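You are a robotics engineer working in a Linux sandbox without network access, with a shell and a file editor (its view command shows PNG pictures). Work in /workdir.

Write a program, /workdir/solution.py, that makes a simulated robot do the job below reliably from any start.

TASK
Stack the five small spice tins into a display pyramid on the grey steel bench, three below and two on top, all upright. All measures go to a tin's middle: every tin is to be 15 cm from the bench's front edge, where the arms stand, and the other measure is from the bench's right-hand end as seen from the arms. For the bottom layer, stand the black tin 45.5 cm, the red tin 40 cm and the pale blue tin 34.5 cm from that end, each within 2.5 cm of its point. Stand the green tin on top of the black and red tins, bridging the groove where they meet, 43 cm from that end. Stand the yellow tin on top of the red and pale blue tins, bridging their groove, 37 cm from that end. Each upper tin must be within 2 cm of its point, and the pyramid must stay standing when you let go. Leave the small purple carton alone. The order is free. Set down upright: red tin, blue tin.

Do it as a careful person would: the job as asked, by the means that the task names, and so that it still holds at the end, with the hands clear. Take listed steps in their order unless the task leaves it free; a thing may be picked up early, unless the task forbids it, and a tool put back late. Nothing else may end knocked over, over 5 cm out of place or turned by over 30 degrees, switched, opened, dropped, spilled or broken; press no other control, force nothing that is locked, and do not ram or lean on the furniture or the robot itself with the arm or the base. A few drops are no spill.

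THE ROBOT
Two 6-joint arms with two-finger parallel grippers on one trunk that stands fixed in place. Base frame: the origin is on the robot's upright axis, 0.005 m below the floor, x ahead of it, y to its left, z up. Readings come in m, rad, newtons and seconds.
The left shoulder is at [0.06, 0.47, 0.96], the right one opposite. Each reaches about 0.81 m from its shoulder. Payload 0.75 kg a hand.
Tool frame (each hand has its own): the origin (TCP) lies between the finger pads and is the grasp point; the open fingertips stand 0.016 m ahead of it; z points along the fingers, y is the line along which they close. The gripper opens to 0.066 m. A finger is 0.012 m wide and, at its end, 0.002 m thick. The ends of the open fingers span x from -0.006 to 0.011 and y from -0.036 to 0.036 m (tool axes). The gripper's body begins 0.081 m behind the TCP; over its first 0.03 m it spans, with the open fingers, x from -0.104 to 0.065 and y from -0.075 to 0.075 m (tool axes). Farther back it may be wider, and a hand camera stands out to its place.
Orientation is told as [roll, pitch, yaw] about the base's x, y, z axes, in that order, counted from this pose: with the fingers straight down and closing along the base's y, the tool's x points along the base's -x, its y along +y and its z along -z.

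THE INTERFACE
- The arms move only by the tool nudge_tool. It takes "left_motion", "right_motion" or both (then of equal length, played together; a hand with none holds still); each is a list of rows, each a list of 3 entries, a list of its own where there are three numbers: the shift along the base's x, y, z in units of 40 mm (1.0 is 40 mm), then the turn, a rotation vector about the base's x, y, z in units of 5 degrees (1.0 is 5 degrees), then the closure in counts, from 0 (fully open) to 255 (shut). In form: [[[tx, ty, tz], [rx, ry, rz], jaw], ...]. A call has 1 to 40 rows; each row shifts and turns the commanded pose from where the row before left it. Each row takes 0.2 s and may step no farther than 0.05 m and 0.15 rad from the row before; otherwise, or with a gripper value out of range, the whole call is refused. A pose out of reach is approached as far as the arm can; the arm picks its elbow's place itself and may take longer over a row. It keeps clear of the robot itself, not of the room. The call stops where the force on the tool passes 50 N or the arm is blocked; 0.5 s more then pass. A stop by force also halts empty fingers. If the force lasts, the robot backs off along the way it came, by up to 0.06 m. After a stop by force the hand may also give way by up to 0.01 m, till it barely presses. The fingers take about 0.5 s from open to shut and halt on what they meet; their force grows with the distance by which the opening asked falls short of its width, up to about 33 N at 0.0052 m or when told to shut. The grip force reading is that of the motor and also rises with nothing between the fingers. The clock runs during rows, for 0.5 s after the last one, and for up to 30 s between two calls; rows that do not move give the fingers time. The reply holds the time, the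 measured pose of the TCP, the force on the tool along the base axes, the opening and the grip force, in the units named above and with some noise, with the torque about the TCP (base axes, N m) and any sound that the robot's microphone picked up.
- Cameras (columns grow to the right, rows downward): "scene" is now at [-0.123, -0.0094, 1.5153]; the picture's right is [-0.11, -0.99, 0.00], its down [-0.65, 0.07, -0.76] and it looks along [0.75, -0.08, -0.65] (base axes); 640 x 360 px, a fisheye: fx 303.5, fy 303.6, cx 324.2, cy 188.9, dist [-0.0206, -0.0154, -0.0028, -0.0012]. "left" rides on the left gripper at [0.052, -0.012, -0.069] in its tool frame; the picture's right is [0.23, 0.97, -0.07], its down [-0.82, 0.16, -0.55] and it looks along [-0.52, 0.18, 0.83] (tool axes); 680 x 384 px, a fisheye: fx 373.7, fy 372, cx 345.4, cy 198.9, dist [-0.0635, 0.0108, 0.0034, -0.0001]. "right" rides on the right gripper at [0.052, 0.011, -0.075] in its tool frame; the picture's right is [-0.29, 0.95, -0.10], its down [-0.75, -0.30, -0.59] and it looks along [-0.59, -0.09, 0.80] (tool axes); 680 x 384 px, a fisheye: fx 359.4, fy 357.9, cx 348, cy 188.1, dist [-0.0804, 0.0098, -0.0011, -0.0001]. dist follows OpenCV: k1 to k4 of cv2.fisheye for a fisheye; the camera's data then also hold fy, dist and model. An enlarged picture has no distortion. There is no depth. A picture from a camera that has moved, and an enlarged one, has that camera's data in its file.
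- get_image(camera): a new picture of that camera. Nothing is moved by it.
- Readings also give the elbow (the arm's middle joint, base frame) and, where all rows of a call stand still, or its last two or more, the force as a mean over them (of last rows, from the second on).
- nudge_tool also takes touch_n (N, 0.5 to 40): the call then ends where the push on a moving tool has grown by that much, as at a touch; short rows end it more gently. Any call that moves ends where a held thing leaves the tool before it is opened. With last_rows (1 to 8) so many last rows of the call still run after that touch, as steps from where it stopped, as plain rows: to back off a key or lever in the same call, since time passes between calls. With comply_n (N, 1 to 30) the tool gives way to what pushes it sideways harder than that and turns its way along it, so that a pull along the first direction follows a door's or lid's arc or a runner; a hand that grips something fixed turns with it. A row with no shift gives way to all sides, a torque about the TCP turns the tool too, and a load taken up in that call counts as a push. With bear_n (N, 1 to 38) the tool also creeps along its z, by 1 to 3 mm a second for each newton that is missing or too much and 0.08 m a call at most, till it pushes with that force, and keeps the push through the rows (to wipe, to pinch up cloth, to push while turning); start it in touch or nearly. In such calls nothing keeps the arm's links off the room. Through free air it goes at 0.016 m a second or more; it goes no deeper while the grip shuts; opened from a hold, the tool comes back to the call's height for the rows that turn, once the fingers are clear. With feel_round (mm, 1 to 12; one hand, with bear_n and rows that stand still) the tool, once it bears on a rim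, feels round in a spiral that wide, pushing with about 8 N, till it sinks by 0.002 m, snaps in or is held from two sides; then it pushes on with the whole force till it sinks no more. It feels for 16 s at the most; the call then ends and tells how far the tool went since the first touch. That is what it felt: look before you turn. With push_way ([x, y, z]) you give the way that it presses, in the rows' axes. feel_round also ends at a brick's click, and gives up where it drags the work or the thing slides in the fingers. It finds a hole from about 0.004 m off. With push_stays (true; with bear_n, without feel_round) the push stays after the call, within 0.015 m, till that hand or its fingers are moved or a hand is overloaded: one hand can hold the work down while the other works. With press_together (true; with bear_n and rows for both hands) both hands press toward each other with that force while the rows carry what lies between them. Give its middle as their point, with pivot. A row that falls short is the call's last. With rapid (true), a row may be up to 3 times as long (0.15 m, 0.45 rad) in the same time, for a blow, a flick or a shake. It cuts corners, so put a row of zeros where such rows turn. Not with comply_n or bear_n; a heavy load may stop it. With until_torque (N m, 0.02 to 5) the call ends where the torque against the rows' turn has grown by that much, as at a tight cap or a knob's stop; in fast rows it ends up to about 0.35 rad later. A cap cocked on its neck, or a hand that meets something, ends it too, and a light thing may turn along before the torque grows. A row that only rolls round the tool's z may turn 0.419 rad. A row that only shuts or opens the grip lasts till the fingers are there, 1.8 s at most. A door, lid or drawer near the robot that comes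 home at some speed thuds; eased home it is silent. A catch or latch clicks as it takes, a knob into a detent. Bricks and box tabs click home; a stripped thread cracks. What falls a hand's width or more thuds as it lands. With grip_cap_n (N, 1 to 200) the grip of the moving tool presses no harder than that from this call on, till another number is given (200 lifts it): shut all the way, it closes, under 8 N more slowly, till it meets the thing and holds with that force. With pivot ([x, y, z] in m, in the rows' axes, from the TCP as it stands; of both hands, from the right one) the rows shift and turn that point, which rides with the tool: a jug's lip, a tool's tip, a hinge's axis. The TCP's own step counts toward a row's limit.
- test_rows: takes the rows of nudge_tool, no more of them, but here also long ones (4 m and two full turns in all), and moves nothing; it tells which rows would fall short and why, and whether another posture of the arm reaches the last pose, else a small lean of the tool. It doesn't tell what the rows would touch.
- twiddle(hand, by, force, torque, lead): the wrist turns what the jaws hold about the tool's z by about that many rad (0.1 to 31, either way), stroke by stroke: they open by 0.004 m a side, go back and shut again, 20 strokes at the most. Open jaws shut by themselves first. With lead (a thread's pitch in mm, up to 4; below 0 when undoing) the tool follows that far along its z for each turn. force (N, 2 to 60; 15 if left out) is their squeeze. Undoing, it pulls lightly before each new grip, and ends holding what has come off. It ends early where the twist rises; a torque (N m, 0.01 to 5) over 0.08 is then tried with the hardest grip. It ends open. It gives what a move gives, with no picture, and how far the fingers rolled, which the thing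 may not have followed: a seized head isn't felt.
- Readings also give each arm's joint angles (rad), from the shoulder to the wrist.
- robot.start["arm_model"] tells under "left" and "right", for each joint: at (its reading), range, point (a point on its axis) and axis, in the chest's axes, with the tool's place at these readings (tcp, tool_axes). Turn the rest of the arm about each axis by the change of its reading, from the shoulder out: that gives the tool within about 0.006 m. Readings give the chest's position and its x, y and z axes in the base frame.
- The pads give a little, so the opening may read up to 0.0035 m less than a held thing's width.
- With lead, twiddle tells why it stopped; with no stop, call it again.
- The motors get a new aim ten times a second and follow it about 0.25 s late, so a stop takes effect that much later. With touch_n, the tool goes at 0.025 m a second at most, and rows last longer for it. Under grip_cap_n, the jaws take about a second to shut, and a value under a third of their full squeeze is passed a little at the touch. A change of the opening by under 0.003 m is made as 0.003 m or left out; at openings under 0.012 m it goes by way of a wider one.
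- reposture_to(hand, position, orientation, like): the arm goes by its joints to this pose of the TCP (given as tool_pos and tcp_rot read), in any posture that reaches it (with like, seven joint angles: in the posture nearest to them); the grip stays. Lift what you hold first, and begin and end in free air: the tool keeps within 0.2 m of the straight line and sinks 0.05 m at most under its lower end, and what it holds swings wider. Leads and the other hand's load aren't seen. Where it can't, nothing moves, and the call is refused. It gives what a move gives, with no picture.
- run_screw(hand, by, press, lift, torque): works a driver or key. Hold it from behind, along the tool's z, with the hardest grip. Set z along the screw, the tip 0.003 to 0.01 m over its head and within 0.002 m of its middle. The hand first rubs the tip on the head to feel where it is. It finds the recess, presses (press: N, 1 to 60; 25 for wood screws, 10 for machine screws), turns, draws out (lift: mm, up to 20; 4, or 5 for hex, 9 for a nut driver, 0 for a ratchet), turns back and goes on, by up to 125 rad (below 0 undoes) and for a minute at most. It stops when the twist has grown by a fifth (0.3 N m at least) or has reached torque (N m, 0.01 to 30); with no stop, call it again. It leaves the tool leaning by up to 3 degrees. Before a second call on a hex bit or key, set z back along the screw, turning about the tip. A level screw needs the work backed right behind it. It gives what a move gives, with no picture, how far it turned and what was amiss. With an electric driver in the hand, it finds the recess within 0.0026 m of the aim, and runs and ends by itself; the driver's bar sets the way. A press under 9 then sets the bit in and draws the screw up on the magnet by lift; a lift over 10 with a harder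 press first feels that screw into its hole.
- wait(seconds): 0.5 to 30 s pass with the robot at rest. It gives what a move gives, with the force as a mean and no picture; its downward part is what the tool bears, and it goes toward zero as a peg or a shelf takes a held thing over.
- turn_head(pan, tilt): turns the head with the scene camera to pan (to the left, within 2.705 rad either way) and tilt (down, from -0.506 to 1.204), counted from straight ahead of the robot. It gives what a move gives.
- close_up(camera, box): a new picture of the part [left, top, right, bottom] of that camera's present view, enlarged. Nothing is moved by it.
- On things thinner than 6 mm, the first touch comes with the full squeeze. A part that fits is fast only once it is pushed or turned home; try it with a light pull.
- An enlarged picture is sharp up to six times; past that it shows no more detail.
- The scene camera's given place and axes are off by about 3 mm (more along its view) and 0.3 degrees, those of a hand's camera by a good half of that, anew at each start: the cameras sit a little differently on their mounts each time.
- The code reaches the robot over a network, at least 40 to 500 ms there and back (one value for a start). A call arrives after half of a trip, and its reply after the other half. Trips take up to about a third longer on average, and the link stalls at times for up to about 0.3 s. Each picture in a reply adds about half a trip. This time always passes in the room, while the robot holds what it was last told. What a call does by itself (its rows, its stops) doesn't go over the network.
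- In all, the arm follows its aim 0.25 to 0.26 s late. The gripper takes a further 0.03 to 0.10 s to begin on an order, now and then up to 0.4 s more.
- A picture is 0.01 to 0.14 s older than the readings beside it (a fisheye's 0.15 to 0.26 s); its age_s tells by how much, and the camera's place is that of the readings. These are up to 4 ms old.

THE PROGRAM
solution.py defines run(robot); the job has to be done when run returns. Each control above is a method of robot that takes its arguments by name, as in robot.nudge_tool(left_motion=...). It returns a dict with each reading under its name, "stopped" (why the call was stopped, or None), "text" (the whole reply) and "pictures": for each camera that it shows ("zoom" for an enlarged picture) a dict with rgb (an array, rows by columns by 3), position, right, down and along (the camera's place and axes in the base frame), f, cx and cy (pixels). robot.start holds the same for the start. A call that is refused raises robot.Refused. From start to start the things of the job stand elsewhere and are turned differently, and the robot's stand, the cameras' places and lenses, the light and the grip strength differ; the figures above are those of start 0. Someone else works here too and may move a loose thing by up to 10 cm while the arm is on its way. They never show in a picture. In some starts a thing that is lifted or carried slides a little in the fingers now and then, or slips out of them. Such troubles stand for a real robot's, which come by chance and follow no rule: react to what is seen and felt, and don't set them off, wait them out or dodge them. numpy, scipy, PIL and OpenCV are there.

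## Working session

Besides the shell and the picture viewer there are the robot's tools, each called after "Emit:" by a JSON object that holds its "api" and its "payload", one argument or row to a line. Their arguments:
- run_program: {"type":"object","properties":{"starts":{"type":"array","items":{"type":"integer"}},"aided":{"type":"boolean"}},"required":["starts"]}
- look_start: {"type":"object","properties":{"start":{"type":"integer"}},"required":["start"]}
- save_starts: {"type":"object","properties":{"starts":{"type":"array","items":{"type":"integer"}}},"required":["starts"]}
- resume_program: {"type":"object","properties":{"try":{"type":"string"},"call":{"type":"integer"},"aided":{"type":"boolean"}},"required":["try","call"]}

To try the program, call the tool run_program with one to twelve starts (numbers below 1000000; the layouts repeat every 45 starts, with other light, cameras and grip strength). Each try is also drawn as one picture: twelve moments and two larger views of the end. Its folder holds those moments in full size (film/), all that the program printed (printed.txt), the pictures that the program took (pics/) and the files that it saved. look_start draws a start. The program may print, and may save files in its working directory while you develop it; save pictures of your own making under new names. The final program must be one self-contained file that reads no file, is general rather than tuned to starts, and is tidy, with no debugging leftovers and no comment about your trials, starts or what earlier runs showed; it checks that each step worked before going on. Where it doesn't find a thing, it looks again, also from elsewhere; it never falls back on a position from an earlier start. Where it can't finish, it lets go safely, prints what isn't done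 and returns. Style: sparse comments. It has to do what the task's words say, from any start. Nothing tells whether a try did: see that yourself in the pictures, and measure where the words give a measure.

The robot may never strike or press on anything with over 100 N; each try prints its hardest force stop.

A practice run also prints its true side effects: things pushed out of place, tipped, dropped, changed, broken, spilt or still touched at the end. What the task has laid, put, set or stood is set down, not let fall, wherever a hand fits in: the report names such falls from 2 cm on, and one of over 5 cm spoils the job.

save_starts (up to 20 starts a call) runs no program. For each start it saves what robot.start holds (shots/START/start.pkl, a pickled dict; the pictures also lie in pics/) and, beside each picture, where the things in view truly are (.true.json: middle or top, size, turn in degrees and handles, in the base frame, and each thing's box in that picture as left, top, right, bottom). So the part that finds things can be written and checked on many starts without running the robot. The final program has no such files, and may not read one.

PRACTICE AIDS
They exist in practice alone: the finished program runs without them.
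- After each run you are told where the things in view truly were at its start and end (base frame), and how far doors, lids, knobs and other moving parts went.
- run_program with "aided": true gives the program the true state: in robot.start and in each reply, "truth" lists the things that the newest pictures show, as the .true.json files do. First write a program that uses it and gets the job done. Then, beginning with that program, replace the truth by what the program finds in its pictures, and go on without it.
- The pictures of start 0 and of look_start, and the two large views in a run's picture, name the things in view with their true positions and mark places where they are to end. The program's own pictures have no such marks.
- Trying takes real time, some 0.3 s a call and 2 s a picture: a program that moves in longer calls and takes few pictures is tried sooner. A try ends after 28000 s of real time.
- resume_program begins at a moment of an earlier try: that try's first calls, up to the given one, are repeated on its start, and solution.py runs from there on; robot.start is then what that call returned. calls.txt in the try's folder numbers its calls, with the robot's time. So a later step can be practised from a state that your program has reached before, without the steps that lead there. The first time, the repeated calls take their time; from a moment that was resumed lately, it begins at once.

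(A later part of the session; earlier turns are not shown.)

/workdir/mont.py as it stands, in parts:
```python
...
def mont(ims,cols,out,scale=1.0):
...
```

View /workdir/runs/007_start5/film.png

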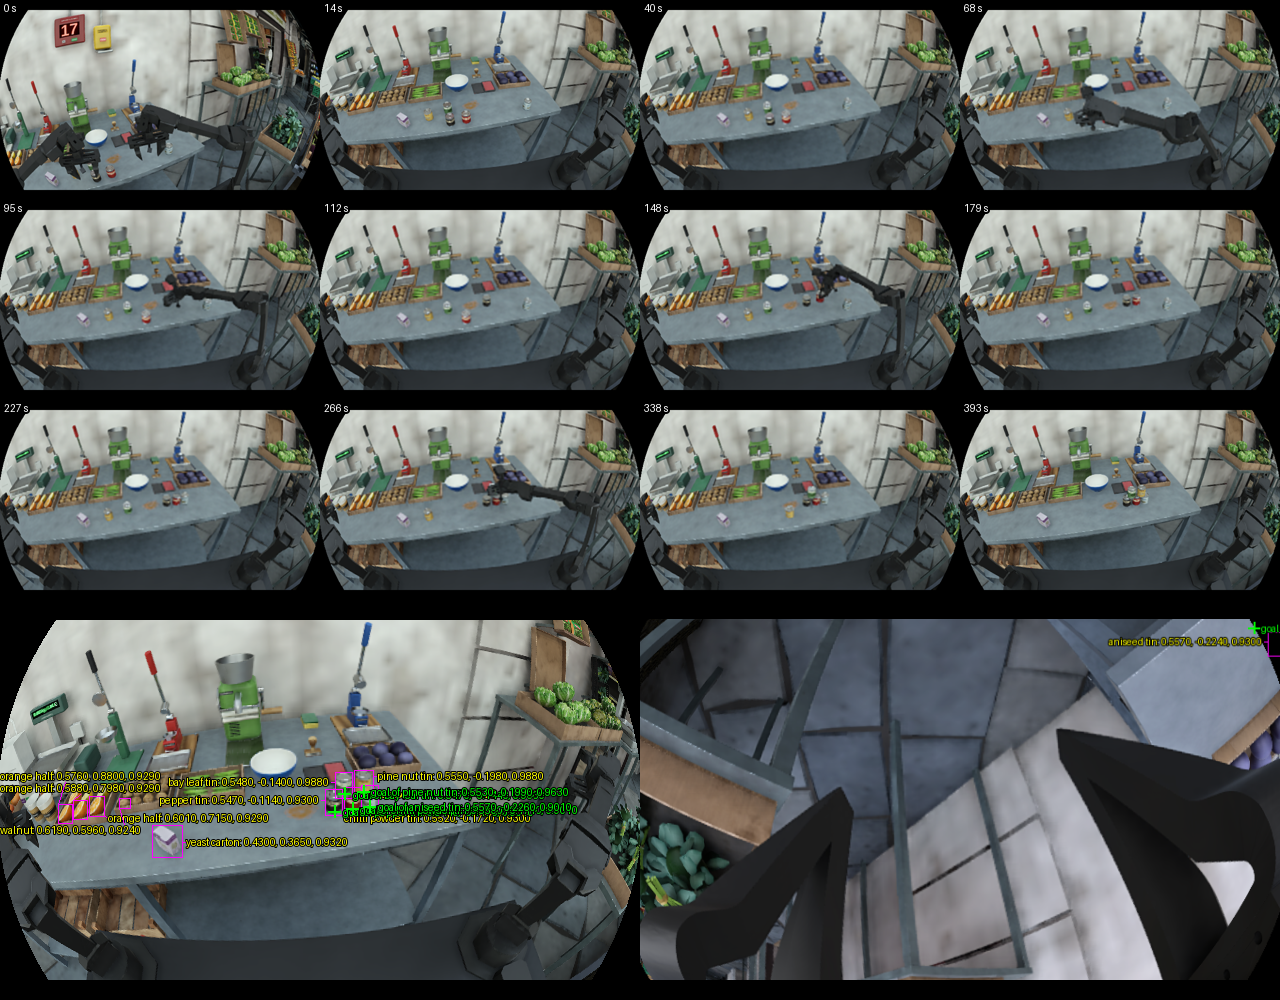

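```bash
cd /workdir && ls runs/007_start5 && cat runs/007_start5/printed.txt && grep -v '^[0-9]*     ' runs/007_start5/notes.txt | cut -c1-330
```

```text
calls.txt
film
film.png
log.pkl
notes.txt
pics
printed.txt
solution.py
The pyramid stands. Off their points by: black 5 mm, red 2 mm, blue 3 mm, green 2 mm, yellow 4 mm
13 SCENE z 0.9000 d 46.0 black 0.73 [680.  49.] e[ 2.8 -3.2 -0.3] | red 0.67 [595.  50.] e[ 2.9 -3.4 -0.3] | green 0.66 [687. 139.] e[ 3.9 -3.6 -0.3] | yellow 0.64 [796. 108.] e[ 2.9 -3.2 -0.3] | blue 0.58 [234.  73.] e[ 4.6 -3.  -0.3] carton [  4.5 -17.2]
13 surprise 0.0 [0. 0. 0.]
13 surprise 0.0 [0. 0. 0.]
28 FIT ahead yellow 0.57 moved [-5.1  4.2 -2.3] [ 0.   2.4 -0. ] vs truth [-2.2  1.  -2.7]
28 surprise 2.0 [ 3.4 -2.8  1.6 -2.8  0.   0.1]
33 FIT ahead yellow 0.57 moved [1.8 1.3 0.3] [ 0.2  0.2 -0. ] vs truth [ 4.7 -1.9  0. ]
33 surprise 0.3 [-1.2 -0.8 -0.2 -0.3  0.3  0. ]
44 FIT ahead blue 0.58 moved [-16.9  -1.6  -9.1] [ 2.5  4.4 -0. ] vs truth [-12.3  -4.6  -9.5]
44 surprise 7.5 [11.3  1.1  6.1 -5.1  2.9  0.3]
50 FIT ahead blue 0.58 moved [ 0.1 -2.9  2.8] [-0.4 -0.3  0. ] vs truth [ 4.8 -5.9  2.5]
50 surprise 1.8 [-0.1  1.9 -1.9  0.3 -0.4  0. ]
56 SCENE z 0.8999 d 45.8 black 0.74 [680.  49.] e[ 3.  -3.1 -0.5] | red 0.67 [595.  50.] e[ 3.1 -3.4 -0.5] | green 0.66 [687. 139.] e[ 4.2 -3.5 -0.5] | yellow 0.64 [797. 108.] e[ 3.1 -3.1 -0.5] | blue 0.58 [234.  73.] e[ 4.8 -3.2 -0.5] carton [  4.3 -17. ]
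56 PLAN black right to [455. 150.] [0. 0. 1.] pick [17. 45.] put [36. 45.] cost 7.8 cpu 13
68 FIT ahead black 0.63 moved [ 2.3 -1.   1.3] [-0.9  0.2  0. ] vs truth [ 5.4 -4.1  0.7]
68 surprise 1.4 [-1.6  0.7 -0.8 -0.3 -1.   0. ]
83 FIT held black 0.72 moved [ 0.3  0.7 -0.3] [ 0.1 -0.2  0. ] vs truth [ 3.6 -4.4 -0.4]
89 FIT held black 0.68 moved [ 0.   0.3 -0. ] [ 0.1 -0.3 -0. ] vs truth [ 4.3 -5.   0.3]
96 FIT held black 0.74 moved [ 0.1 -0.3  0. ] [-0.1  0.3  0. ] vs truth [ 4.2 -5.7  0.3]
112 SCENE z 0.8999 d 45.8 red 0.67 [595.  50.] e[ 3.1 -3.4 -0.5] | black 0.67 [458. 154.] e[ 4.2 -2.9 -0.5] | green 0.66 [687. 140.] e[ 4.2 -3.5 -0.5] | yellow 0.63 [797. 108.] e[ 3.1 -3.1 -0.5] | blue 0.58 [234.  73.] e[ 4.9 -3.2 -0.5] carton [  4.3 -17. ]
112 surprise 1.0 [-0.1  1.7 -0.6  0.1  0.2  0. ]
112 PLAN red right to [400. 150.] [0. 0. 1.] pick [52. 25.] put [71. 25.] cost 0.7 cpu 18
123 FIT ahead red 0.69 moved [ 0.5 -1.3  0.4] [-0.5 -0.1  0. ] vs truth [ 3.6 -4.6 -0.2]
123 surprise 0.9 [-0.3  0.8 -0.3  0.1 -0.6  0. ]
143 FIT held red 0.73 moved [-0.   0.6  0.1] [ 0.2  0.3 -0. ] vs truth [ 3.8 -3.9 -0.9]
150 FIT held red 0.74 moved [ 0.2 -0.2 -0.4] [ 0.1  0.1 -0. ] vs truth [ 4.6 -3.5 -0.4]
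161 FIT held red 0.73 moved [-0.3  0.1  0.4] [-0.1 -0.2  0. ] vs truth [ 4.9 -3.1 -0.6]
179 SCENE z 0.8999 d 45.8 red 0.68 [400. 152.] e[ 4.5 -3.  -0.5] | black 0.67 [458. 154.] e[ 4.2 -2.9 -0.5] | green 0.66 [687. 140.] e[ 4.2 -3.5 -0.5] | yellow 0.64 [797. 108.] e[ 3.1 -3.1 -0.5] | blue 0.58 [234.  73.] e[ 4.9 -3.2 -0.5] carton [  4.3 -17. ]
179 surprise 0.1 [-0.   0.2 -0.2 -0.   0.2  0. ]
179 PLAN blue right to [345. 150.] [0. 0. 1.] pick [15. 20.] put [76. 20.] cost 1.0 cpu 23
188 FIT ahead blue 0.59 moved [ 0.1  0.4 -0.5] [-0.3  0.6  0. ] vs truth [ 4.9 -2.8 -1. ]
188 surprise 0.7 [-0.  -0.3  0.3 -0.7 -0.4  0. ]
200 FIT held blue 0.68 moved [-0.5  0.7  0.5] [ 0. -0. -0.] vs truth [ 4.4 -2.4 -0.9]
206 FIT held blue 0.61 moved [ 0.3 -0.1 -0.2] [-0.   0.1  0. ] vs truth [ 5.5 -3.3 -1. ]
212 FIT held blue 0.61 moved [-0.1 -0.   0. ] [ 0.1  0.1 -0. ] vs truth [ 4.6 -3.7 -0.8]
227 SCENE z 0.8999 d 45.8 red 0.68 [400. 152.] e[ 4.5 -2.9 -0.5] | black 0.67 [458. 154.] e[ 4.2 -2.9 -0.5] | green 0.65 [687. 140.] e[ 4.2 -3.5 -0.5] | yellow 0.63 [797. 108.] e[ 3.1 -3.1 -0.5] | blue 0.60 [348. 151.] e[ 4.7 -2.7 -0.5] carton [  4.3 -17. ]
227 surprise 1.3 [-0.   0.3  0.3 -0.1  1.1  0. ]
227 PLAN green right to [430. 152.] [0. 0. 1.] pick [52. 55.] put [23. 55.] cost 5.2 cpu 28
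239 FIT ahead green 0.64 moved [-0.5 -0.3 -0.2] [-0.6  0.2  0. ] vs truth [ 3.7 -3.9 -0.7]
239 surprise 0.5 [ 0.3  0.2  0.1 -0.3 -0.7  0. ]
253 FIT held green 0.66 moved [-0.4  0.7 -0.6] [-0.1  0.3 -0. ] vs truth [ 3.8 -3.7 -1.6]
261 FIT held green 0.71 moved [ 0.  -0.4 -0.1] [-0.3 -0.5  0. ] vs truth [ 5.  -2.8 -0.9]
268 FIT held green 0.70 moved [-0.1 -0.1  0.1] [ 0.2 -0.   0. ] vs truth [ 4.9 -2.9 -0.2]
284 SCENE z 0.8999 d 45.8 green 0.67 [432. 151.] e[ 3.8 -3.1  0.5] | black 0.69 [458. 154.] e[ 4.2 -2.9 -0.5] | red 0.65 [400. 152.] e[ 4.5 -2.9 -0.5] | yellow 0.63 [797. 108.] e[ 3.1 -3.1 -0.5] | blue 0.61 [348. 151.] e[ 4.7 -2.7 -0.5] carton [  4.3 -17. ]
284 surprise 0.9 [-0.6  0.2  0.2  0.9 -0.2  0. ]
284 PLAN yellow left to [575.  80.] [0. 0. 1.] pick [-32.  25.] put [-50.  25.] cost 6.3 cpu 34
294 FIT ahead yellow 0.62 moved [-0.1 -0.2 -0. ] [-0.4  0.3  0. ] vs truth [ 3.  -3.3 -0.6]
294 surprise 0.2 [ 0.1  0.1  0.  -0.4 -0.4  0. ]
306 FIT held yellow 0.66 moved [-0.3 -0.9 -0.1] [ 0.3  0.2 -0. ] vs truth [ 3.1 -2.8 -1. ]
312 FIT held yellow 0.64 moved [-0.1 -0.2  0.2] [-0.  -0.2 -0. ] vs truth [ 1.1 -2.8 -0.6]
320 FIT held yellow 0.67 moved [-0.2  0.2 -0.3] [-0.1  0.   0. ] vs truth [ 0.9 -2.6 -0.8]
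338 SCENE z 0.8999 d 45.8 green 0.66 [432. 151.] e[ 3.8 -3.1  0.5] | black 0.70 [458. 154.] e[ 4.2 -2.9 -0.5] | red 0.65 [400. 152.] e[ 4.5 -2.9 -0.5] | yellow 0.63 [571.  84.] e[ 3.6 -2.9 -0.5] | blue 0.61 [348. 151.] e[ 4.6 -2.7 -0.5] carton [  4.3 -17. ]
338 surprise 3.6 [ 2.3 -0.9  0.4  0.1 -0.4  0. ]
338 PLAN yellow right to [372. 150.] [0. 0. 1.] pick [48. 20.] put [68. 20.] cost 0.9 cpu 39
350 FIT ahead yellow 0.65 moved [-0.3 -0.2  0.3] [-0.3  0.2  0. ] vs truth [ 3.3 -3.1 -0.2]
350 surprise 0.3 [ 0.2  0.1 -0.2 -0.2 -0.4  0. ]
362 FIT held yellow 0.72 moved [ 0.1 -0.  -0.2] [-0.2 -0.1  0. ] vs truth [ 3.3 -3.5 -0.8]
367 FIT held yellow 0.70 moved [-0.4  0.2  0.3] [ 0.2  0.1 -0. ] vs truth [ 4.8 -3.  -0.6]
374 FIT held yellow 0.70 moved [ 0.3  0.  -0. ] [-0.  0.  0.] vs truth [ 5.6 -2.6 -0.1]
390 SCENE z 0.8999 d 45.8 yellow 0.67 [374. 151.] e[ 3.7 -2.6  0.5] | green 0.66 [432. 151.] e[ 3.8 -3.1  0.5] | black 0.69 [458. 154.] e[ 4.2 -2.9 -0.5] | red 0.65 [400. 152.] e[ 4.7 -2.9 -0.5] | blue 0.58 [348. 151.] e[ 4.7 -2.6 -0.5] carton [  4.3 -17. ]
390 surprise 1.4 [-1.2  0.2  0.5 -0.   0.2  0. ]
```

```bash
cd /workdir && awk '/PLAN/{n++} n==7' runs/007_start5/notes.txt | cut -c1-200 | head -50; tail -5 runs/007_start5/calls.txt
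```

```text
191 390.0 s nudge_tool
192 390.4 s close_up
193 391.0 s close_up
194 391.6 s close_up
195 392.2 s close_up
```

```bash
cd /workdir && awk '/PLAN/{n++} n==4||n==6' runs/007_start5/notes.txt | cut -c1-200 | head -70
```

```text
227 PLAN green right to [430. 152.] [0. 0. 1.] pick [52. 55.] put [23. 55.] cost 5.2 cpu 28
239     r [ 459.   42. 1009.] [52. 32.] miss [ 0.2 -4.2 -3.5] lag [ 0.1 -4.1 -3.3] F [-18.7, -22.5, -8.7] [0.506, 0.112, 0.93] 0
239 FIT ahead green 0.64 moved [-0.5 -0.3 -0.2] [-0.6  0.2  0. ] vs truth [ 3.7 -3.9 -0.7]
239 surprise 0.5 [ 0.3  0.2  0.1 -0.3 -0.7  0. ]
244     r [510. 108. 983.] [52. 55.] miss [-0.6 -2.8 -0.2] lag [-0.8 -2.7  0.2] F [3.3, 4.5, 5.9] [0.506, 0.112, 0.93] 0
246     r [510. 108. 938.] [52. 55.] miss [-0.5 -3.3 -1.1] lag [-0.9 -3.  -0.7] F [4.6, 4.9, 5.4] [0.506, 0.112, 0.93] 0
248     r [510. 108. 938.] [52. 55.] miss [ 0.2 -1.6 -4.3] lag [-0.7 -4.6 -5. ] F [-19.0, -22.9, -1.6] [0.506, 0.112, 0.93] 0
249     r [510. 108. 938.] [52. 55.] miss [ 0.4 -0.9 -0.7] lag [-0.4 -5.4 -5.8] F [-18.7, -23.9, -1.7] [0.506, 0.112, 0.93] 0
253     r [510. 108. 983.] [52. 55.] miss [  0.8   0.8 -10.9] lag [  0.   -3.8 -15.9] F [-13.5, -15.5, -5.1] [0.506, 0.113, 0.964] 1
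253 FIT held green 0.66 moved [-0.4  0.7 -0.6] [-0.1  0.3 -0. ] vs truth [ 3.8 -3.7 -1.6]
258     r [ 553. -146. 1029.] [23. 55.] miss [  0.7  -0.1 -20.6] lag [  0.4   0.1 -20.2] F [15.7, 11.5, -0.5] [0.548, -0.143, 0.999] 1
260     r [ 553. -146. 1029.] [23. 55.] miss [ 0.  -1.9 -4.1] lag [ -0.1  -0.9 -24.5] F [-1.0, 0.2, -10.0] [0.547, -0.145, 1.015] 2
261     r [ 553. -146. 1029.] [23. 55.] miss [ 1.  -2.  -0.3] lag [  0.7  -2.7 -24.9] F [1.4, -0.6, -9.2] [0.548, -0.145, 1.019] 2
261 FIT held green 0.71 moved [ 0.  -0.4 -0.1] [-0.3 -0.5  0. ] vs truth [ 5.  -2.8 -0.9]
263     r [ 553. -145. 1021.] [23. 55.] miss [ 0.7 -1.5  8.9] lag [  0.5  -2.1 -15.9] F [4.3, 1.5, -2.7] [0.548, -0.144, 1.02] 2
265     r [ 553. -145. 1007.] [23. 55.] miss [ 0.5 -0.6 18.3] lag [ 0.3 -1.  -6.6] F [7.6, 5.8, 4.5] [0.548, -0.143, 1.016] 1
266     r [ 553. -145. 1007.] [23. 55.] miss [-1.  -1.2  8.6] lag [-0.1 -3.1  2.1] F [3.2, 1.7, 5.8] [0.547, -0.143, 1.006] 0
268     r [ 553. -145. 1007.] [23. 55.] miss [-0.4  0.4  0.1] lag [-0.2 -3.2  2.4] F [1.9, 1.6, 6.0] [0.547, -0.142, 0.997] 0
268 FIT held green 0.70 moved [-0.1 -0.1  0.1] [ 0.2 -0.   0. ] vs truth [ 4.9 -2.9 -0.2]
271     r [ 553. -145.  998.] [23. 55.] miss [-0.1  0.7  0.7] lag [ 0.1 -2.8  3. ] F [2.2, 1.6, 6.3] [0.548, -0.142, 0.989] 0
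272     r [ 553. -145.  995.] [23. 55.] miss [-0.   1.3  3.6] lag [ 0.2 -2.3  5.8] F [2.1, 1.3, 7.3] [0.548, -0.141, 0.989] 1
274     r [ 553. -145.  992.] [23. 55.] miss [0.2 1.8 6.8] lag [ 0.5 -1.8  8.9] F [4.9, 2.7, 9.7] [0.548, -0.14, 0.989] 1
278     r [ 553. -145. 1058.] [23. 55.] miss [  0.2   3.2 -26.2] lag [  0.3  -0.7 -23.5] F [0.2, 0.4, -9.4] [0.548, -0.14, 0.988] 0
284     r [ 240. -697. 1120.] [-26.  17.] miss [-1.2  1.5  2.2] lag [-1.1  1.4  2.6] F [-3.6, 8.7, -7.8] [0.548, -0.14, 0.988] 0
284 SCENE z 0.8999 d 45.8 green 0.67 [432. 151.] e[ 3.8 -3.1  0.5] | black 0.69 [458. 154.] e[ 4.2 -2.9 -0.5] | red 0.65 [400. 152.] e[ 4.5 -2.9 -0.5] | yellow 0.63 [797. 108.] e[ 3.1 -3.1 -0.5] | blu
284 surprise 0.9 [-0.6  0.2  0.2  0.9 -0.2  0. ]
338 PLAN yellow right to [372. 150.] [0. 0. 1.] pick [48. 20.] put [68. 20.] cost 0.9 cpu 39
350     r [ 434.  -51. 1009.] [48. 20.] miss [ 0.2 -4.4 -1.1] lag [ 0.1 -4.3 -0.9] F [-14.7, -16.3, -6.6] [0.465, -0.01, 0.93] 0
350 FIT ahead yellow 0.65 moved [-0.3 -0.2  0.3] [-0.3  0.2  0. ] vs truth [ 3.3 -3.1 -0.2]
350 surprise 0.3 [ 0.2  0.1 -0.2 -0.2 -0.4  0. ]
354     r [468. -13. 984.] [48. 20.] miss [-0.9 -2.3  0.6] lag [-1.  -2.2  0.9] F [-4.6, -4.5, 2.7] [0.465, -0.01, 0.93] 0
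356     r [468. -13. 939.] [48. 20.] miss [-0.5 -2.9 -6.4] lag [-0.5 -2.7 -6.1] F [10.5, 9.9, 4.4] [0.465, -0.01, 0.93] 0
358     r [468. -13. 939.] [48. 20.] miss [ 0.  -1.7  0.5] lag [-0.5 -4.4 -5.6] F [-16.6, -18.2, -5.7] [0.465, -0.01, 0.93] 0
362     r [468. -13. 984.] [48. 20.] miss [-0.4 -0.1  1.7] lag [-1.  -2.9 -4.4] F [-18.5, -19.4, -8.9] [0.464, -0.009, 0.973] 0
362 FIT held yellow 0.72 moved [ 0.1 -0.  -0.2] [-0.2 -0.1  0. ] vs truth [ 3.3 -3.5 -0.8]
367     r [ 559. -221. 1032.] [68. 20.] miss [-2.3 -1.  -2.3] lag [-2.3 -1.  -2. ] F [-24.2, -7.3, -11.3] [0.552, -0.218, 1.017] 1
367 FIT held yellow 0.70 moved [-0.4  0.2  0.3] [ 0.2  0.1 -0. ] vs truth [ 4.8 -3.  -0.6]
370     r [ 558. -203. 1023.] [68. 20.] miss [-2.  -3.4 -2.2] lag [-2.  -3.3 -1.9] F [-15.8, -6.4, -4.2] [0.55, -0.203, 1.008] 1
372     r [ 558. -203. 1009.] [68. 20.] miss [ 0.  -3.  -0.8] lag [ 0.  -3.  -0.4] F [7.7, 2.2, 5.5] [0.553, -0.202, 0.996] 1
373     r [ 558. -203. 1009.] [68. 20.] miss [-1.5 -0.1 -2.6] lag [-1.4 -3.1 -3. ] F [-18.1, -8.0, -6.1] [0.551, -0.2, 0.994] 1
374     r [ 558. -203. 1009.] [68. 20.] miss [-0.3  0.6  0.4] lag [-1.7 -2.6 -2.6] F [-24.5, -9.9, -10.0] [0.552, -0.199, 0.997] 1
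374 FIT held yellow 0.70 moved [ 0.3  0.  -0. ] [-0.  0.  0.] vs truth [ 5.6 -2.6 -0.1]
378     r [ 558. -203. 1000.] [68. 20.] miss [1.5 1.  4.8] lag [ 0.  -2.2  1.7] F [1.3, 0.4, 3.6] [0.554, -0.198, 0.992] 0
379     r [ 558. -203.  997.] [68. 20.] miss [1.8 1.  3.6] lag [ 0.3 -2.3  0.5] F [10.2, 3.3, 8.7] [0.554, -0.198, 0.988] 0
381     r [ 558. -203.  994.] [68. 20.] miss [2.7 1.4 6.2] lag [ 1.2 -1.9  3.1] F [20.2, 6.9, 14.6] [0.555, -0.198, 0.988] 0
385     r [ 558. -203. 1061.] [68. 20.] miss [1.4 1.6 1. ] lag [-0.  -1.8 -2.1] F [-26.7, -9.7, -12.5] [0.555, -0.198, 0.988] 0
390     r [ 240. -697. 1120.] [-26.  17.] miss [-1.9  2.2  1.8] lag [-1.8  2.1  2.2] F [-3.7, 8.6, -7.8] [0.555, -0.198, 0.988] 0
390 SCENE z 0.8999 d 45.8 yellow 0.67 [374. 151.] e[ 3.7 -2.6  0.5] | green 0.66 [432. 151.] e[ 3.8 -3.1  0.5] | black 0.69 [458. 154.] e[ 4.2 -2.9 -0.5] | red 0.65 [400. 152.] e[ 4.7 -2.9 -0.5] | blu
390 surprise 1.4 [-1.2  0.2  0.5 -0.   0.2  0. ]
```

Emit:
{"api": "run_program", "payload": {
  "starts": [0,3,6,8,9,11],
  "aided": true
}}

```text
start 0: the program ran to its end; ended at 553 s after 287 calls; force stops 0; side effects: none; picture: runs/008_start0/film.png
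truly, at the start (base frame, m): pepper tin middle [0.527, 0.108, 0.934], turned -83.0 degrees; packing bench corner top [0.657, -0.383, 0.905], turned -83.0 degrees; chilli powder tin middle [0.533, 0.026, 0.934], turned -13.0 degrees; aniseed tin middle [0.573, -0.269, 0.934], turned -83.0 degrees; bay leaf tin middle [0.616, 0.097, 0.934], turned 5.0 degrees; pine nut tin middle [0.568, 0.226, 0.934], turned -66.0 degrees; orange half middle [0.666, 0.709, 0.933], turned 126.0 degrees; orange half middle [0.678, 0.627, 0.933], turned 134.0 degrees; orange half middle [0.654, 0.792, 0.933], turned 124.0 degrees; yeast carton middle [0.504, 0.364, 0.935], turned -65.0 degrees; citrus tray middle [0.708, 0.717, 0.922], turned -82.0 degrees; walnut middle [0.705, 0.514, 0.928], turned 21.0 degrees; paper cup middle [0.67, 0.909, 0.961], turned -83.0 degrees; lemon half middle [0.75, 0.721, 0.929], turned 124.0 degrees; orange half middle [0.739, 0.804, 0.933], turned 131.0 degrees; lemon half middle [0.762, 0.639, 0.929], turned 129.0 degrees
truly, at the end (base frame, m): pepper tin middle [0.638, -0.192, 0.934], turned -78.0 degrees; packing bench corner top [0.657, -0.383, 0.905], turned -83.0 degrees; chilli powder tin middle [0.644, -0.248, 0.934], turned 12.0 degrees; aniseed tin middle [0.651, -0.301, 0.934], turned -28.0 degrees; bay leaf tin middle [0.64, -0.22, 0.994], turned -21.0 degrees; pine nut tin middle [0.647, -0.276, 0.994], turned -64.0 degrees
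The pyramid stands. Off their points by: black 2 mm, red 2 mm, blue 3 mm, green 2 mm, yellow 2 mm

start 3: the program ran to its end; ended at 485 s after 283 calls; force stops 0; side effects: none; picture: runs/008_start3/film.png
truly, at the start (base frame, m): pepper tin middle [0.468, 0.143, 0.921], turned 16.0 degrees; packing bench corner top [0.568, -0.301, 0.891], turned -88.0 degrees; chilli powder tin middle [0.459, 0.026, 0.921], turned -88.0 degrees; aniseed tin middle [0.488, -0.258, 0.921], turned 102.0 degrees; bay leaf tin middle [0.607, 0.144, 0.921], turned -68.0 degrees; pine nut tin middle [0.524, 0.227, 0.921], turned -88.0 degrees; yeast carton middle [0.503, 0.365, 0.922], turned -84.0 degrees
truly, at the end (base frame, m): pepper tin middle [0.565, -0.116, 0.921], turned -16.0 degrees; packing bench corner top [0.568, -0.301, 0.891], turned -88.0 degrees; chilli powder tin middle [0.565, -0.17, 0.921], turned -57.0 degrees; aniseed tin middle [0.571, -0.224, 0.921], turned 151.0 degrees; bay leaf tin middle [0.563, -0.142, 0.982], turned -107.0 degrees; pine nut tin middle [0.569, -0.197, 0.982], turned -77.0 degrees; broccoli rabe bunch middle [0.133, -1.112, 1.034], turned -69.0 degrees
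left arm: does not come to its pose; looking again
The pyramid stands. Off their points by: black 2 mm, red 2 mm, blue 5 mm, green 2 mm, yellow 6 mm

start 6: the program ran to its end; ended at 767 s after 504 calls; force stops 0; side effects: none; picture: runs/008_start6/film.png
truly, at the start (base frame, m): pepper tin middle [0.563, 0.109, 0.936], turned 18.0 degrees; chilli powder tin middle [0.531, -0.012, 0.936], turned -87.0 degrees; aniseed tin middle [0.574, -0.34, 0.936], turned 109.0 degrees; bay leaf tin middle [0.652, 0.088, 0.936], turned 12.0 degrees; pine nut tin middle [0.589, 0.192, 0.936], turned -87.0 degrees; orange half middle [0.753, 0.683, 0.934], turned 133.0 degrees; orange half middle [0.742, 0.766, 0.934], turned 125.0 degrees; yeast carton middle [0.564, 0.333, 0.936], turned -45.0 degrees; orange half middle [0.731, 0.848, 0.934], turned 123.0 degrees; walnut middle [0.756, 0.548, 0.929], turned 17.0 degrees
truly, at the end (base frame, m): pepper tin middle [0.641, -0.159, 0.936], turned 49.0 degrees; packing bench corner top [0.65, -0.343, 0.906], turned -87.0 degrees; chilli powder tin middle [0.642, -0.214, 0.936], turned -113.0 degrees; aniseed tin middle [0.643, -0.264, 0.936], turned -156.0 degrees; bay leaf tin middle [0.64, -0.184, 0.997], turned -16.0 degrees; pine nut tin middle [0.644, -0.24, 0.997], turned -77.0 degrees
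right arm: does not come to its pose; looking again
right arm: does not come to its pose; looking again
right arm: does not come to its pose; looking again
The pyramid stands. Off their points by: black 2 mm, red 1 mm, blue 6 mm, green 2 mm, yellow 5 mm

start 8: the program ran to its end; ended at 367 s after 207 calls; force stops 0; side effects: none; picture: runs/008_start8/film.png
truly, at the start (base frame, m): pepper tin middle [0.45, 0.106, 0.935], turned -96.0 degrees; packing bench corner top [0.476, -0.307, 0.904], turned -96.0 degrees; chilli powder tin middle [0.452, -0.028, 0.935], turned -173.0 degrees; aniseed tin middle [0.417, -0.307, 0.935], turned -11.0 degrees; bay leaf tin middle [0.556, 0.07, 0.935], turned -101.0 degrees; pine nut tin middle [0.507, 0.258, 0.935], turned 179.0 degrees; ink pad middle [0.663, -0.156, 0.913], turned -6.0 degrees; yeast carton middle [0.502, 0.358, 0.935], turned -144.0 degrees; plum middle [0.668, -0.316, 0.939], turned -65.0 degrees
truly, at the end (base frame, m): pepper tin middle [0.495, -0.122, 0.935], turned -118.0 degrees; packing bench corner top [0.476, -0.307, 0.904], turned -96.0 degrees; chilli powder tin middle [0.49, -0.176, 0.935], turned -152.0 degrees; aniseed tin middle [0.484, -0.231, 0.935], turned 24.0 degrees; bay leaf tin middle [0.495, -0.149, 0.997], turned -134.0 degrees; pine nut tin middle [0.488, -0.203, 0.997], turned -135.0 degrees
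The pyramid stands. Off their points by: black 3 mm, red 4 mm, blue 2 mm, green 2 mm, yellow 6 mm

start 9: the program ran to its end; ended at 418 s after 256 calls; force stops 0; side effects: none; picture: runs/008_start9/film.png
truly, at the start (base frame, m): pepper tin middle [0.472, 0.086, 0.937], turned -92.0 degrees; chilli powder tin middle [0.479, 0.002, 0.937], turned -107.0 degrees; aniseed tin middle [0.455, -0.311, 0.937], turned 1.0 degrees; bay leaf tin middle [0.567, 0.101, 0.937], turned 77.0 degrees; pine nut tin middle [0.524, 0.217, 0.937], turned 174.0 degrees; yeast carton middle [0.491, 0.352, 0.938], turned -148.0 degrees
truly, at the end (base frame, m): pepper tin middle [0.534, -0.144, 0.937], turned -95.0 degrees; packing bench corner top [0.526, -0.329, 0.907], turned -92.0 degrees; chilli powder tin middle [0.533, -0.194, 0.937], turned -85.0 degrees; aniseed tin middle [0.525, -0.244, 0.937], turned 40.0 degrees; bay leaf tin middle [0.533, -0.17, 0.996], turned 48.0 degrees; pine nut tin middle [0.532, -0.219, 0.996], turned -176.0 degrees
the blue tin is not where it was; looking again
The pyramid stands. Off their points by: black 1 mm, red 5 mm, blue 11 mm, green 2 mm, yellow 10 mm

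start 11: the program ran to its end; ended at 219 s after 110 calls; force stops 0; side effects: none; picture: runs/008_start11/film.png
truly, at the start (base frame, m): pepper tin middle [0.558, 0.062, 0.929], turned -85.0 degrees; packing bench corner top [0.66, -0.313, 0.899], turned -85.0 degrees; chilli powder tin middle [0.581, -0.015, 0.929], turned 23.0 degrees; aniseed tin middle [0.59, -0.317, 0.929], turned -85.0 degrees; bay leaf tin middle [0.651, 0.081, 0.929], turned 19.0 degrees; pine nut tin middle [0.589, 0.175, 0.929], turned -85.0 degrees; orange half middle [0.737, 0.692, 0.927], turned 131.0 degrees; orange half middle [0.73, 0.775, 0.927], turned 123.0 degrees; walnut middle [0.743, 0.581, 0.922], turned 19.0 degrees; yeast carton middle [0.549, 0.327, 0.929], turned -93.0 degrees; orange half middle [0.723, 0.858, 0.927], turned 121.0 degrees; walnut middle [0.747, 0.531, 0.921], turned -175.0 degrees
truly, at the end (base frame, m): pepper tin middle [0.645, -0.127, 0.929], turned -84.0 degrees; packing bench corner top [0.66, -0.313, 0.899], turned -85.0 degrees; chilli powder tin middle [0.628, -0.067, 0.929], turned 11.0 degrees; aniseed tin middle [0.658, -0.235, 0.929], turned -80.0 degrees; bay leaf tin middle [0.651, 0.081, 0.929], turned 19.0 degrees; pine nut tin middle [0.589, 0.175, 0.929], turned -85.0 degrees; broccoli rabe bunch middle [0.128, -1.127, 1.057], turned -79.0 degrees
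Not done: these tins are not in their places: red, green, yellow
```

```bash
cd /workdir && cat > brief.sh <<'E'
#!/bin/bash
grep -v '^[0-9]*     ' runs/$1/notes.txt | grep -v "FIT held\|surprise [0-4]\." | sed 's/ e\[[^]]*\]//g' | cut -c1-230
E
chmod +x brief.sh; ./brief.sh 008_start11; ls runs/008_start11 runs/008_start11/film
```

```text
10 SCENE z 0.9000 d 46.0 black 0.71 [644.  80.] | red 0.59 [566.  96.] | yellow 0.57 [754. 120.] | blue 0.53 [268.  80.] | green 0.51 [656. 173.] carton seen
25 FIT ahead yellow 0.61 moved [ 7.8  4.3 -3. ] [ 0.4  0.1 -0. ] vs truth [ 4.1  3.6 -2.4]
30 FIT ahead yellow 0.62 moved [-2.1 -1.4  3.3] [-0.8 -1.3  0. ] vs truth [-5.8 -2.   3.9]
42 FIT ahead blue 0.51 moved [ 3.1 -8.7 -0. ] [-1.3  1.1  0. ] vs truth [-3.6 -5.2  0.7]
48 FIT ahead blue 0.50 moved [ 0.  -0.2 -3. ] [-0.6  1.2  0. ] vs truth [-6.7  3.3 -2.3]
55 SCENE z 0.8978 d 47.2 black 0.72 [647.  80.] | red 0.61 [568.  96.] | yellow 0.59 [756. 120.] | green 0.56 [658. 173.] | blue 0.54 [269.  80.] carton [4.2 7.9]
55 PLAN black left to [650.  55.] [0. 0. 1.] pick [-39.  30.] put [-41.  30.] cost 10.6 cpu 14
66 FIT ahead black 0.69 moved [ 1.3 -0.9 -1.4] [-0.   0.3  0. ] vs truth [-0.5 -0.4 -2.1]
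102 SCENE z 0.8978 d 47.2 black 0.73 [652.  57.] | red 0.60 [568.  96.] | yellow 0.59 [756. 120.] | green 0.58 [658. 174.] | blue 0.53 [269.  80.] carton [4.  7.8]
102 PLAN black right to [455. 150.] [0. 0. 1.] pick [29. 50.] put [31. 50.] cost 4.8 cpu 18
113 FIT ahead black 0.68 moved [ 1.8 -1.1  0.7] [-0.2  0.4  0. ] vs truth [ 0.2 -0.8  0. ]
163 SCENE z 0.8978 d 47.2 black 0.66 [453. 150.] | yellow 0.58 [756. 120.] | red 0.58 [514. 139.] | green 0.58 [658. 174.] | blue 0.55 [269.  80.] carton [3.8 7.5]
163 PLAN blue right to [345. 150.] [0. 0. 1.] pick [17. 30.] put [22. 30.] cost 0.2 cpu 24
172 FIT ahead blue 0.50 moved [ 0.7 -0.2 -2.2] [ 0.1  0.9 -0. ] vs truth [-4.2  2.9 -2.9]
217 SCENE z 0.8978 d 47.2 black 0.65 [453. 150.] | yellow 0.59 [756. 120.] | red 0.59 [514. 139.] | green 0.57 [658. 174.] | blue 0.51 [345. 154.] carton [3.8 7. ]
runs/008_start11:
calls.txt
film
film.png
log.pkl
notes.txt
pics
printed.txt
solution.py

runs/008_start11/film:
00_0s.png
01_16s.png
02_30s.png
03_48s.png
04_66s.png
05_85s.png
06_102s.png
07_128s.png
08_142s.png
09_172s.png
10_194s.png
11_219s.png
```

View /workdir/runs/008_start11/film.png

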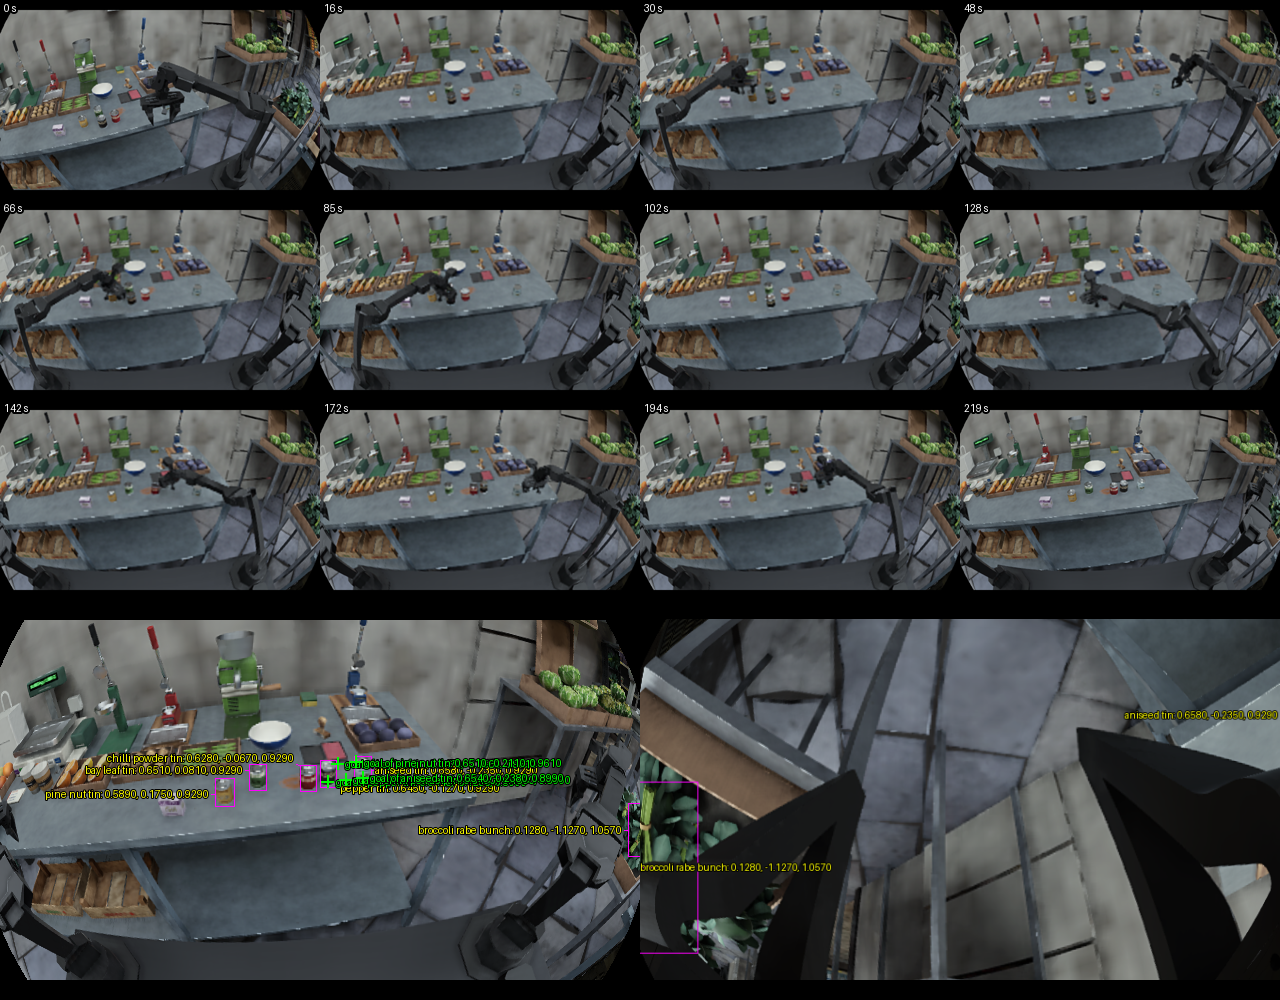

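```bash
cd /workdir && awk '/PLAN/{n++} n==2' runs/008_start11/notes.txt | cut -c1-200 | head -50; cat mont.py; cat dev.py; python3 -c "
import pickle,cv2,numpy as np
from mont import mont
S,F=pickle.load(open('runs/008_start11/log.pkl','rb'))
ims=[cv2.imdecode(f['pic']['rgb'],1)[...,::-1].copy() for f in F if 100<f['t']<163]
print([f['t'] for f in F if 100<f['t']<163])
ims+=[cv2.resize(cv2.imread('runs/008_start11/film/'+n)[100:292,140:480],(680,384)) for n in ('07_128s.png','08_142s.png')]
mont(ims,2,'v/a.png',1)
"
```

```text
102 PLAN black right to [455. 150.] [0. 0. 1.] pick [29. 50.] put [31. 50.] cost 4.8 cpu 18
113     r [ 457.   25. 1008.] [29. 29.] miss [ 0.1 -1.8 -4.2] lag [ 0.1 -1.8 -4.2] F [-7.5, -11.3, -2.0] [0.534, 0.066, 0.929] 0
113 FIT ahead black 0.68 moved [ 1.8 -1.1  0.7] [-0.2  0.4  0. ] vs truth [ 0.2 -0.8  0. ]
113 surprise 0.7 [-1.2  0.7 -0.5 -0.4 -0.3  0. ]
118     r [533.  66. 983.] [29. 50.] miss [-2.6 -1.7 -3.5] lag [-2.6 -1.7 -3.6] F [5.6, 9.7, 6.2] [0.534, 0.066, 0.929] 0
119     r [533.  66. 983.] [29. 50.] miss [-0.5 -0.4 -2.1] lag [-3.1 -2.1 -5.7] F [-20.7, -28.1, -5.0] [0.534, 0.066, 0.929] 0
121     r [533.  66. 938.] [29. 50.] miss [ 1.7 -0.9  3.1] lag [-0.9 -2.7 -0.6] F [4.2, 6.9, 6.4] [0.534, 0.066, 0.929] 0
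122     r [533.  66. 938.] [29. 50.] miss [ 1.9 -1.4 -0.1] lag [ 1.  -4.1 -0.6] F [4.8, 5.8, 5.4] [0.534, 0.066, 0.929] 0
124     r [533.  66. 938.] [29. 50.] miss [ 0.1 -0.3 -1.9] lag [ 1.1 -4.4 -2.5] F [4.8, 6.5, 6.4] [0.534, 0.066, 0.929] 0
128     r [533.  66. 983.] [29. 50.] miss [ -1.3   0.3 -16.4] lag [ -0.4  -3.9 -16.9] F [-13.5, -21.2, -6.3] [0.533, 0.065, 0.959] 1
128 FIT held black 0.76 moved [-0.2  0.4 -0.4] [ 0.2  0.4 -0. ] vs truth [-1.6  1.6 -0.6]
134     r [ 640. -124.  966.] [31. 50.] miss [ 0.2 -1.1  8.2] lag [ 0.2 -0.9  8.1] F [15.7, 9.1, 11.5] [0.644, -0.127, 0.969] 2
135     r [ 640. -124.  966.] [31. 50.] miss [ 1.1 -0.6  8.3] lag [ 1.3 -1.4 16.4] F [10.5, 5.2, 13.2] [0.646, -0.127, 0.969] 3
136     r [ 640. -124.  966.] [31. 50.] miss [ 2.5 -0.1  8.2] lag [ 3.8 -1.4 24.5] F [9.5, 4.3, 16.3] [0.647, -0.127, 0.968] 4
137     r [ 640. -124.  966.] [31. 50.] miss [ -2.3  -2.2 -26.2] lag [ 1.2 -3.8 -1.5] F [3.4, 1.8, 4.0] [0.642, -0.129, 0.934] 1
139     r [ 640. -124.  966.] [31. 50.] miss [ -4.   -0.2 -19.4] lag [ -2.7  -4.3 -20.8] F [-13.7, -8.0, -5.1] [0.64, -0.127, 0.941] 1
140     r [ 640. -124.  966.] [31. 50.] miss [-0.3  2.9  0.2] lag [ -2.8  -1.6 -20.7] F [-13.3, -7.4, -6.0] [0.644, -0.124, 0.96] 1
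140 FIT held black 0.72 moved [ 0.1 -0.1 -0.1] [ 0.2  0.2 -0. ] vs truth [-3.8  3.3 -1.6]
142     r [ 640. -124.  958.] [31. 50.] miss [ 1.2  3.8 10.3] lag [ -1.2  -0.7 -10.6] F [9.5, 6.5, 3.6] [0.645, -0.123, 0.962] 0
144     r [ 640. -124.  944.] [31. 50.] miss [ 1.2  3.5 18.5] lag [-1.1 -1.  -2.4] F [2.6, 2.4, 5.0] [0.645, -0.123, 0.957] 0
146     r [ 640. -124.  944.] [31. 50.] miss [-0.7 -0.3 -0.2] lag [-2.  -1.  -2.6] F [4.4, 3.6, 5.2] [0.643, -0.127, 0.938] 1
146 FIT held black 0.77 moved [0.2 0.2 0. ] [ 0.  -0.5 -0. ] vs truth [-3.1  3.6 -1.8]
148     r [ 640. -124.  935.] [31. 50.] miss [-0.1 -0.1  0.1] lag [-1.4 -0.8 -2.3] F [-2.8, -1.2, 2.6] [0.644, -0.127, 0.929] 0
150     r [ 640. -124.  932.] [31. 50.] miss [ 0.2 -0.1  3.2] lag [-1.1 -0.8  0.7] F [6.9, 5.1, 6.8] [0.644, -0.127, 0.929] 0
152     r [ 640. -124.  929.] [31. 50.] miss [0.7 0.2 5.8] lag [-0.6 -0.5  3.3] F [7.4, 5.2, 7.2] [0.645, -0.127, 0.929] 0
156     r [ 640. -124. 1000.] [31. 50.] miss [  0.6  -1.2 -31.7] lag [ -1.   -2.1 -34. ] F [-2.0, -0.8, -9.7] [0.645, -0.127, 0.929] 0
163     r [ 240. -697. 1120.] [-26.  17.] miss [-0.5  0.5  2.2] lag [-0.5  0.5  2.2] F [-4.3, 9.6, -11.6] [0.645, -0.127, 0.929] 0
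163 SCENE z 0.8978 d 47.2 black 0.66 [453. 150.] e[-4.3  1.5 -0.7] | yellow 0.58 [756. 120.] e[-1.7 -0.2 -0.7] | red 0.58 [514. 139.] e[-3.3  1.4 -0.7] | green 0.58 [658. 174.] e[-2.5 -0.2 -0.7] | blu
163 surprise 1.3 [-0.4 -1.5  0.8  0.1  0.8  0. ]
import cv2,numpy as np,sys
def mont(ims,cols,out,scale=1.0):
    ims=[cv2.imread(i) if isinstance(i,str) else i for i in ims]
    h=max(i.shape[0] for i in ims); w=max(i.shape[1] for i in ims)
    rows=(len(ims)+cols-1)//cols
    M=np.zeros((rows*h,cols*w,3),np.uint8)
    for k,i in enumerate(ims):
        M[k//cols*h:k//cols*h+i.shape[0],k%cols*w:k%cols*w+i.shape[1]]=i
    if scale!=1: M=cv2.resize(M,None,fx=scale,fy=scale,interpolation=cv2.INTER_AREA)
    cv2.imwrite(out,M)
if __name__=='__main__':
    mont(sys.argv[4:],int(sys.argv[2]),sys.argv[1],float(sys.argv[3]))
import pickle,numpy as np,cv2,glob
from mont import mont
NAMES={'pepper tin':'black','chilli powder tin':'red','aniseed tin':'blue','bay leaf tin':'green','pine nut tin':'yellow'}
def proj(c,P):
    q=(np.asarray(P)-c['position'])@np.array([c['right'],c['down'],c['along']]).T
    if 'dist' not in c: return np.stack([c['cx']+c['f']*q[...,0]/q[...,2],c['cy']+c['f']*q[...,1]/q[...,2]],-1)
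    rho=np.hypot(q[...,0],q[...,1]); th=np.arctan2(rho,q[...,2]); k=c['dist']
    d=th*(1+k[0]*th**2+k[1]*th**4+k[2]*th**6+k[3]*th**8)/rho
    return np.stack([c['cx']+c['f']*d*q[...,0],c['cy']+c['fy']*d*q[...,1]],-1)
def bgr(p): return np.ascontiguousarray(p['rgb'][:,:,::-1]).copy()
def poly(im,u,col=(0,255,255),closed=True):
    cv2.polylines(im,[np.round(np.clip(u,-3000,3000)*16).astype(np.int32)],closed,col,1,cv2.LINE_AA,4)
def draw_true(im,c,t):
    a=np.linspace(0,2*np.pi,40); r=t['size'][0]/2
    for z in t['foot_top_z']:
        poly(im,proj(c,np.c_[t['centre'][0]+r*np.cos(a),t['centre'][1]+r*np.sin(a),a*0+z]))
[113.3, 128.0, 140.0, 145.5]
```

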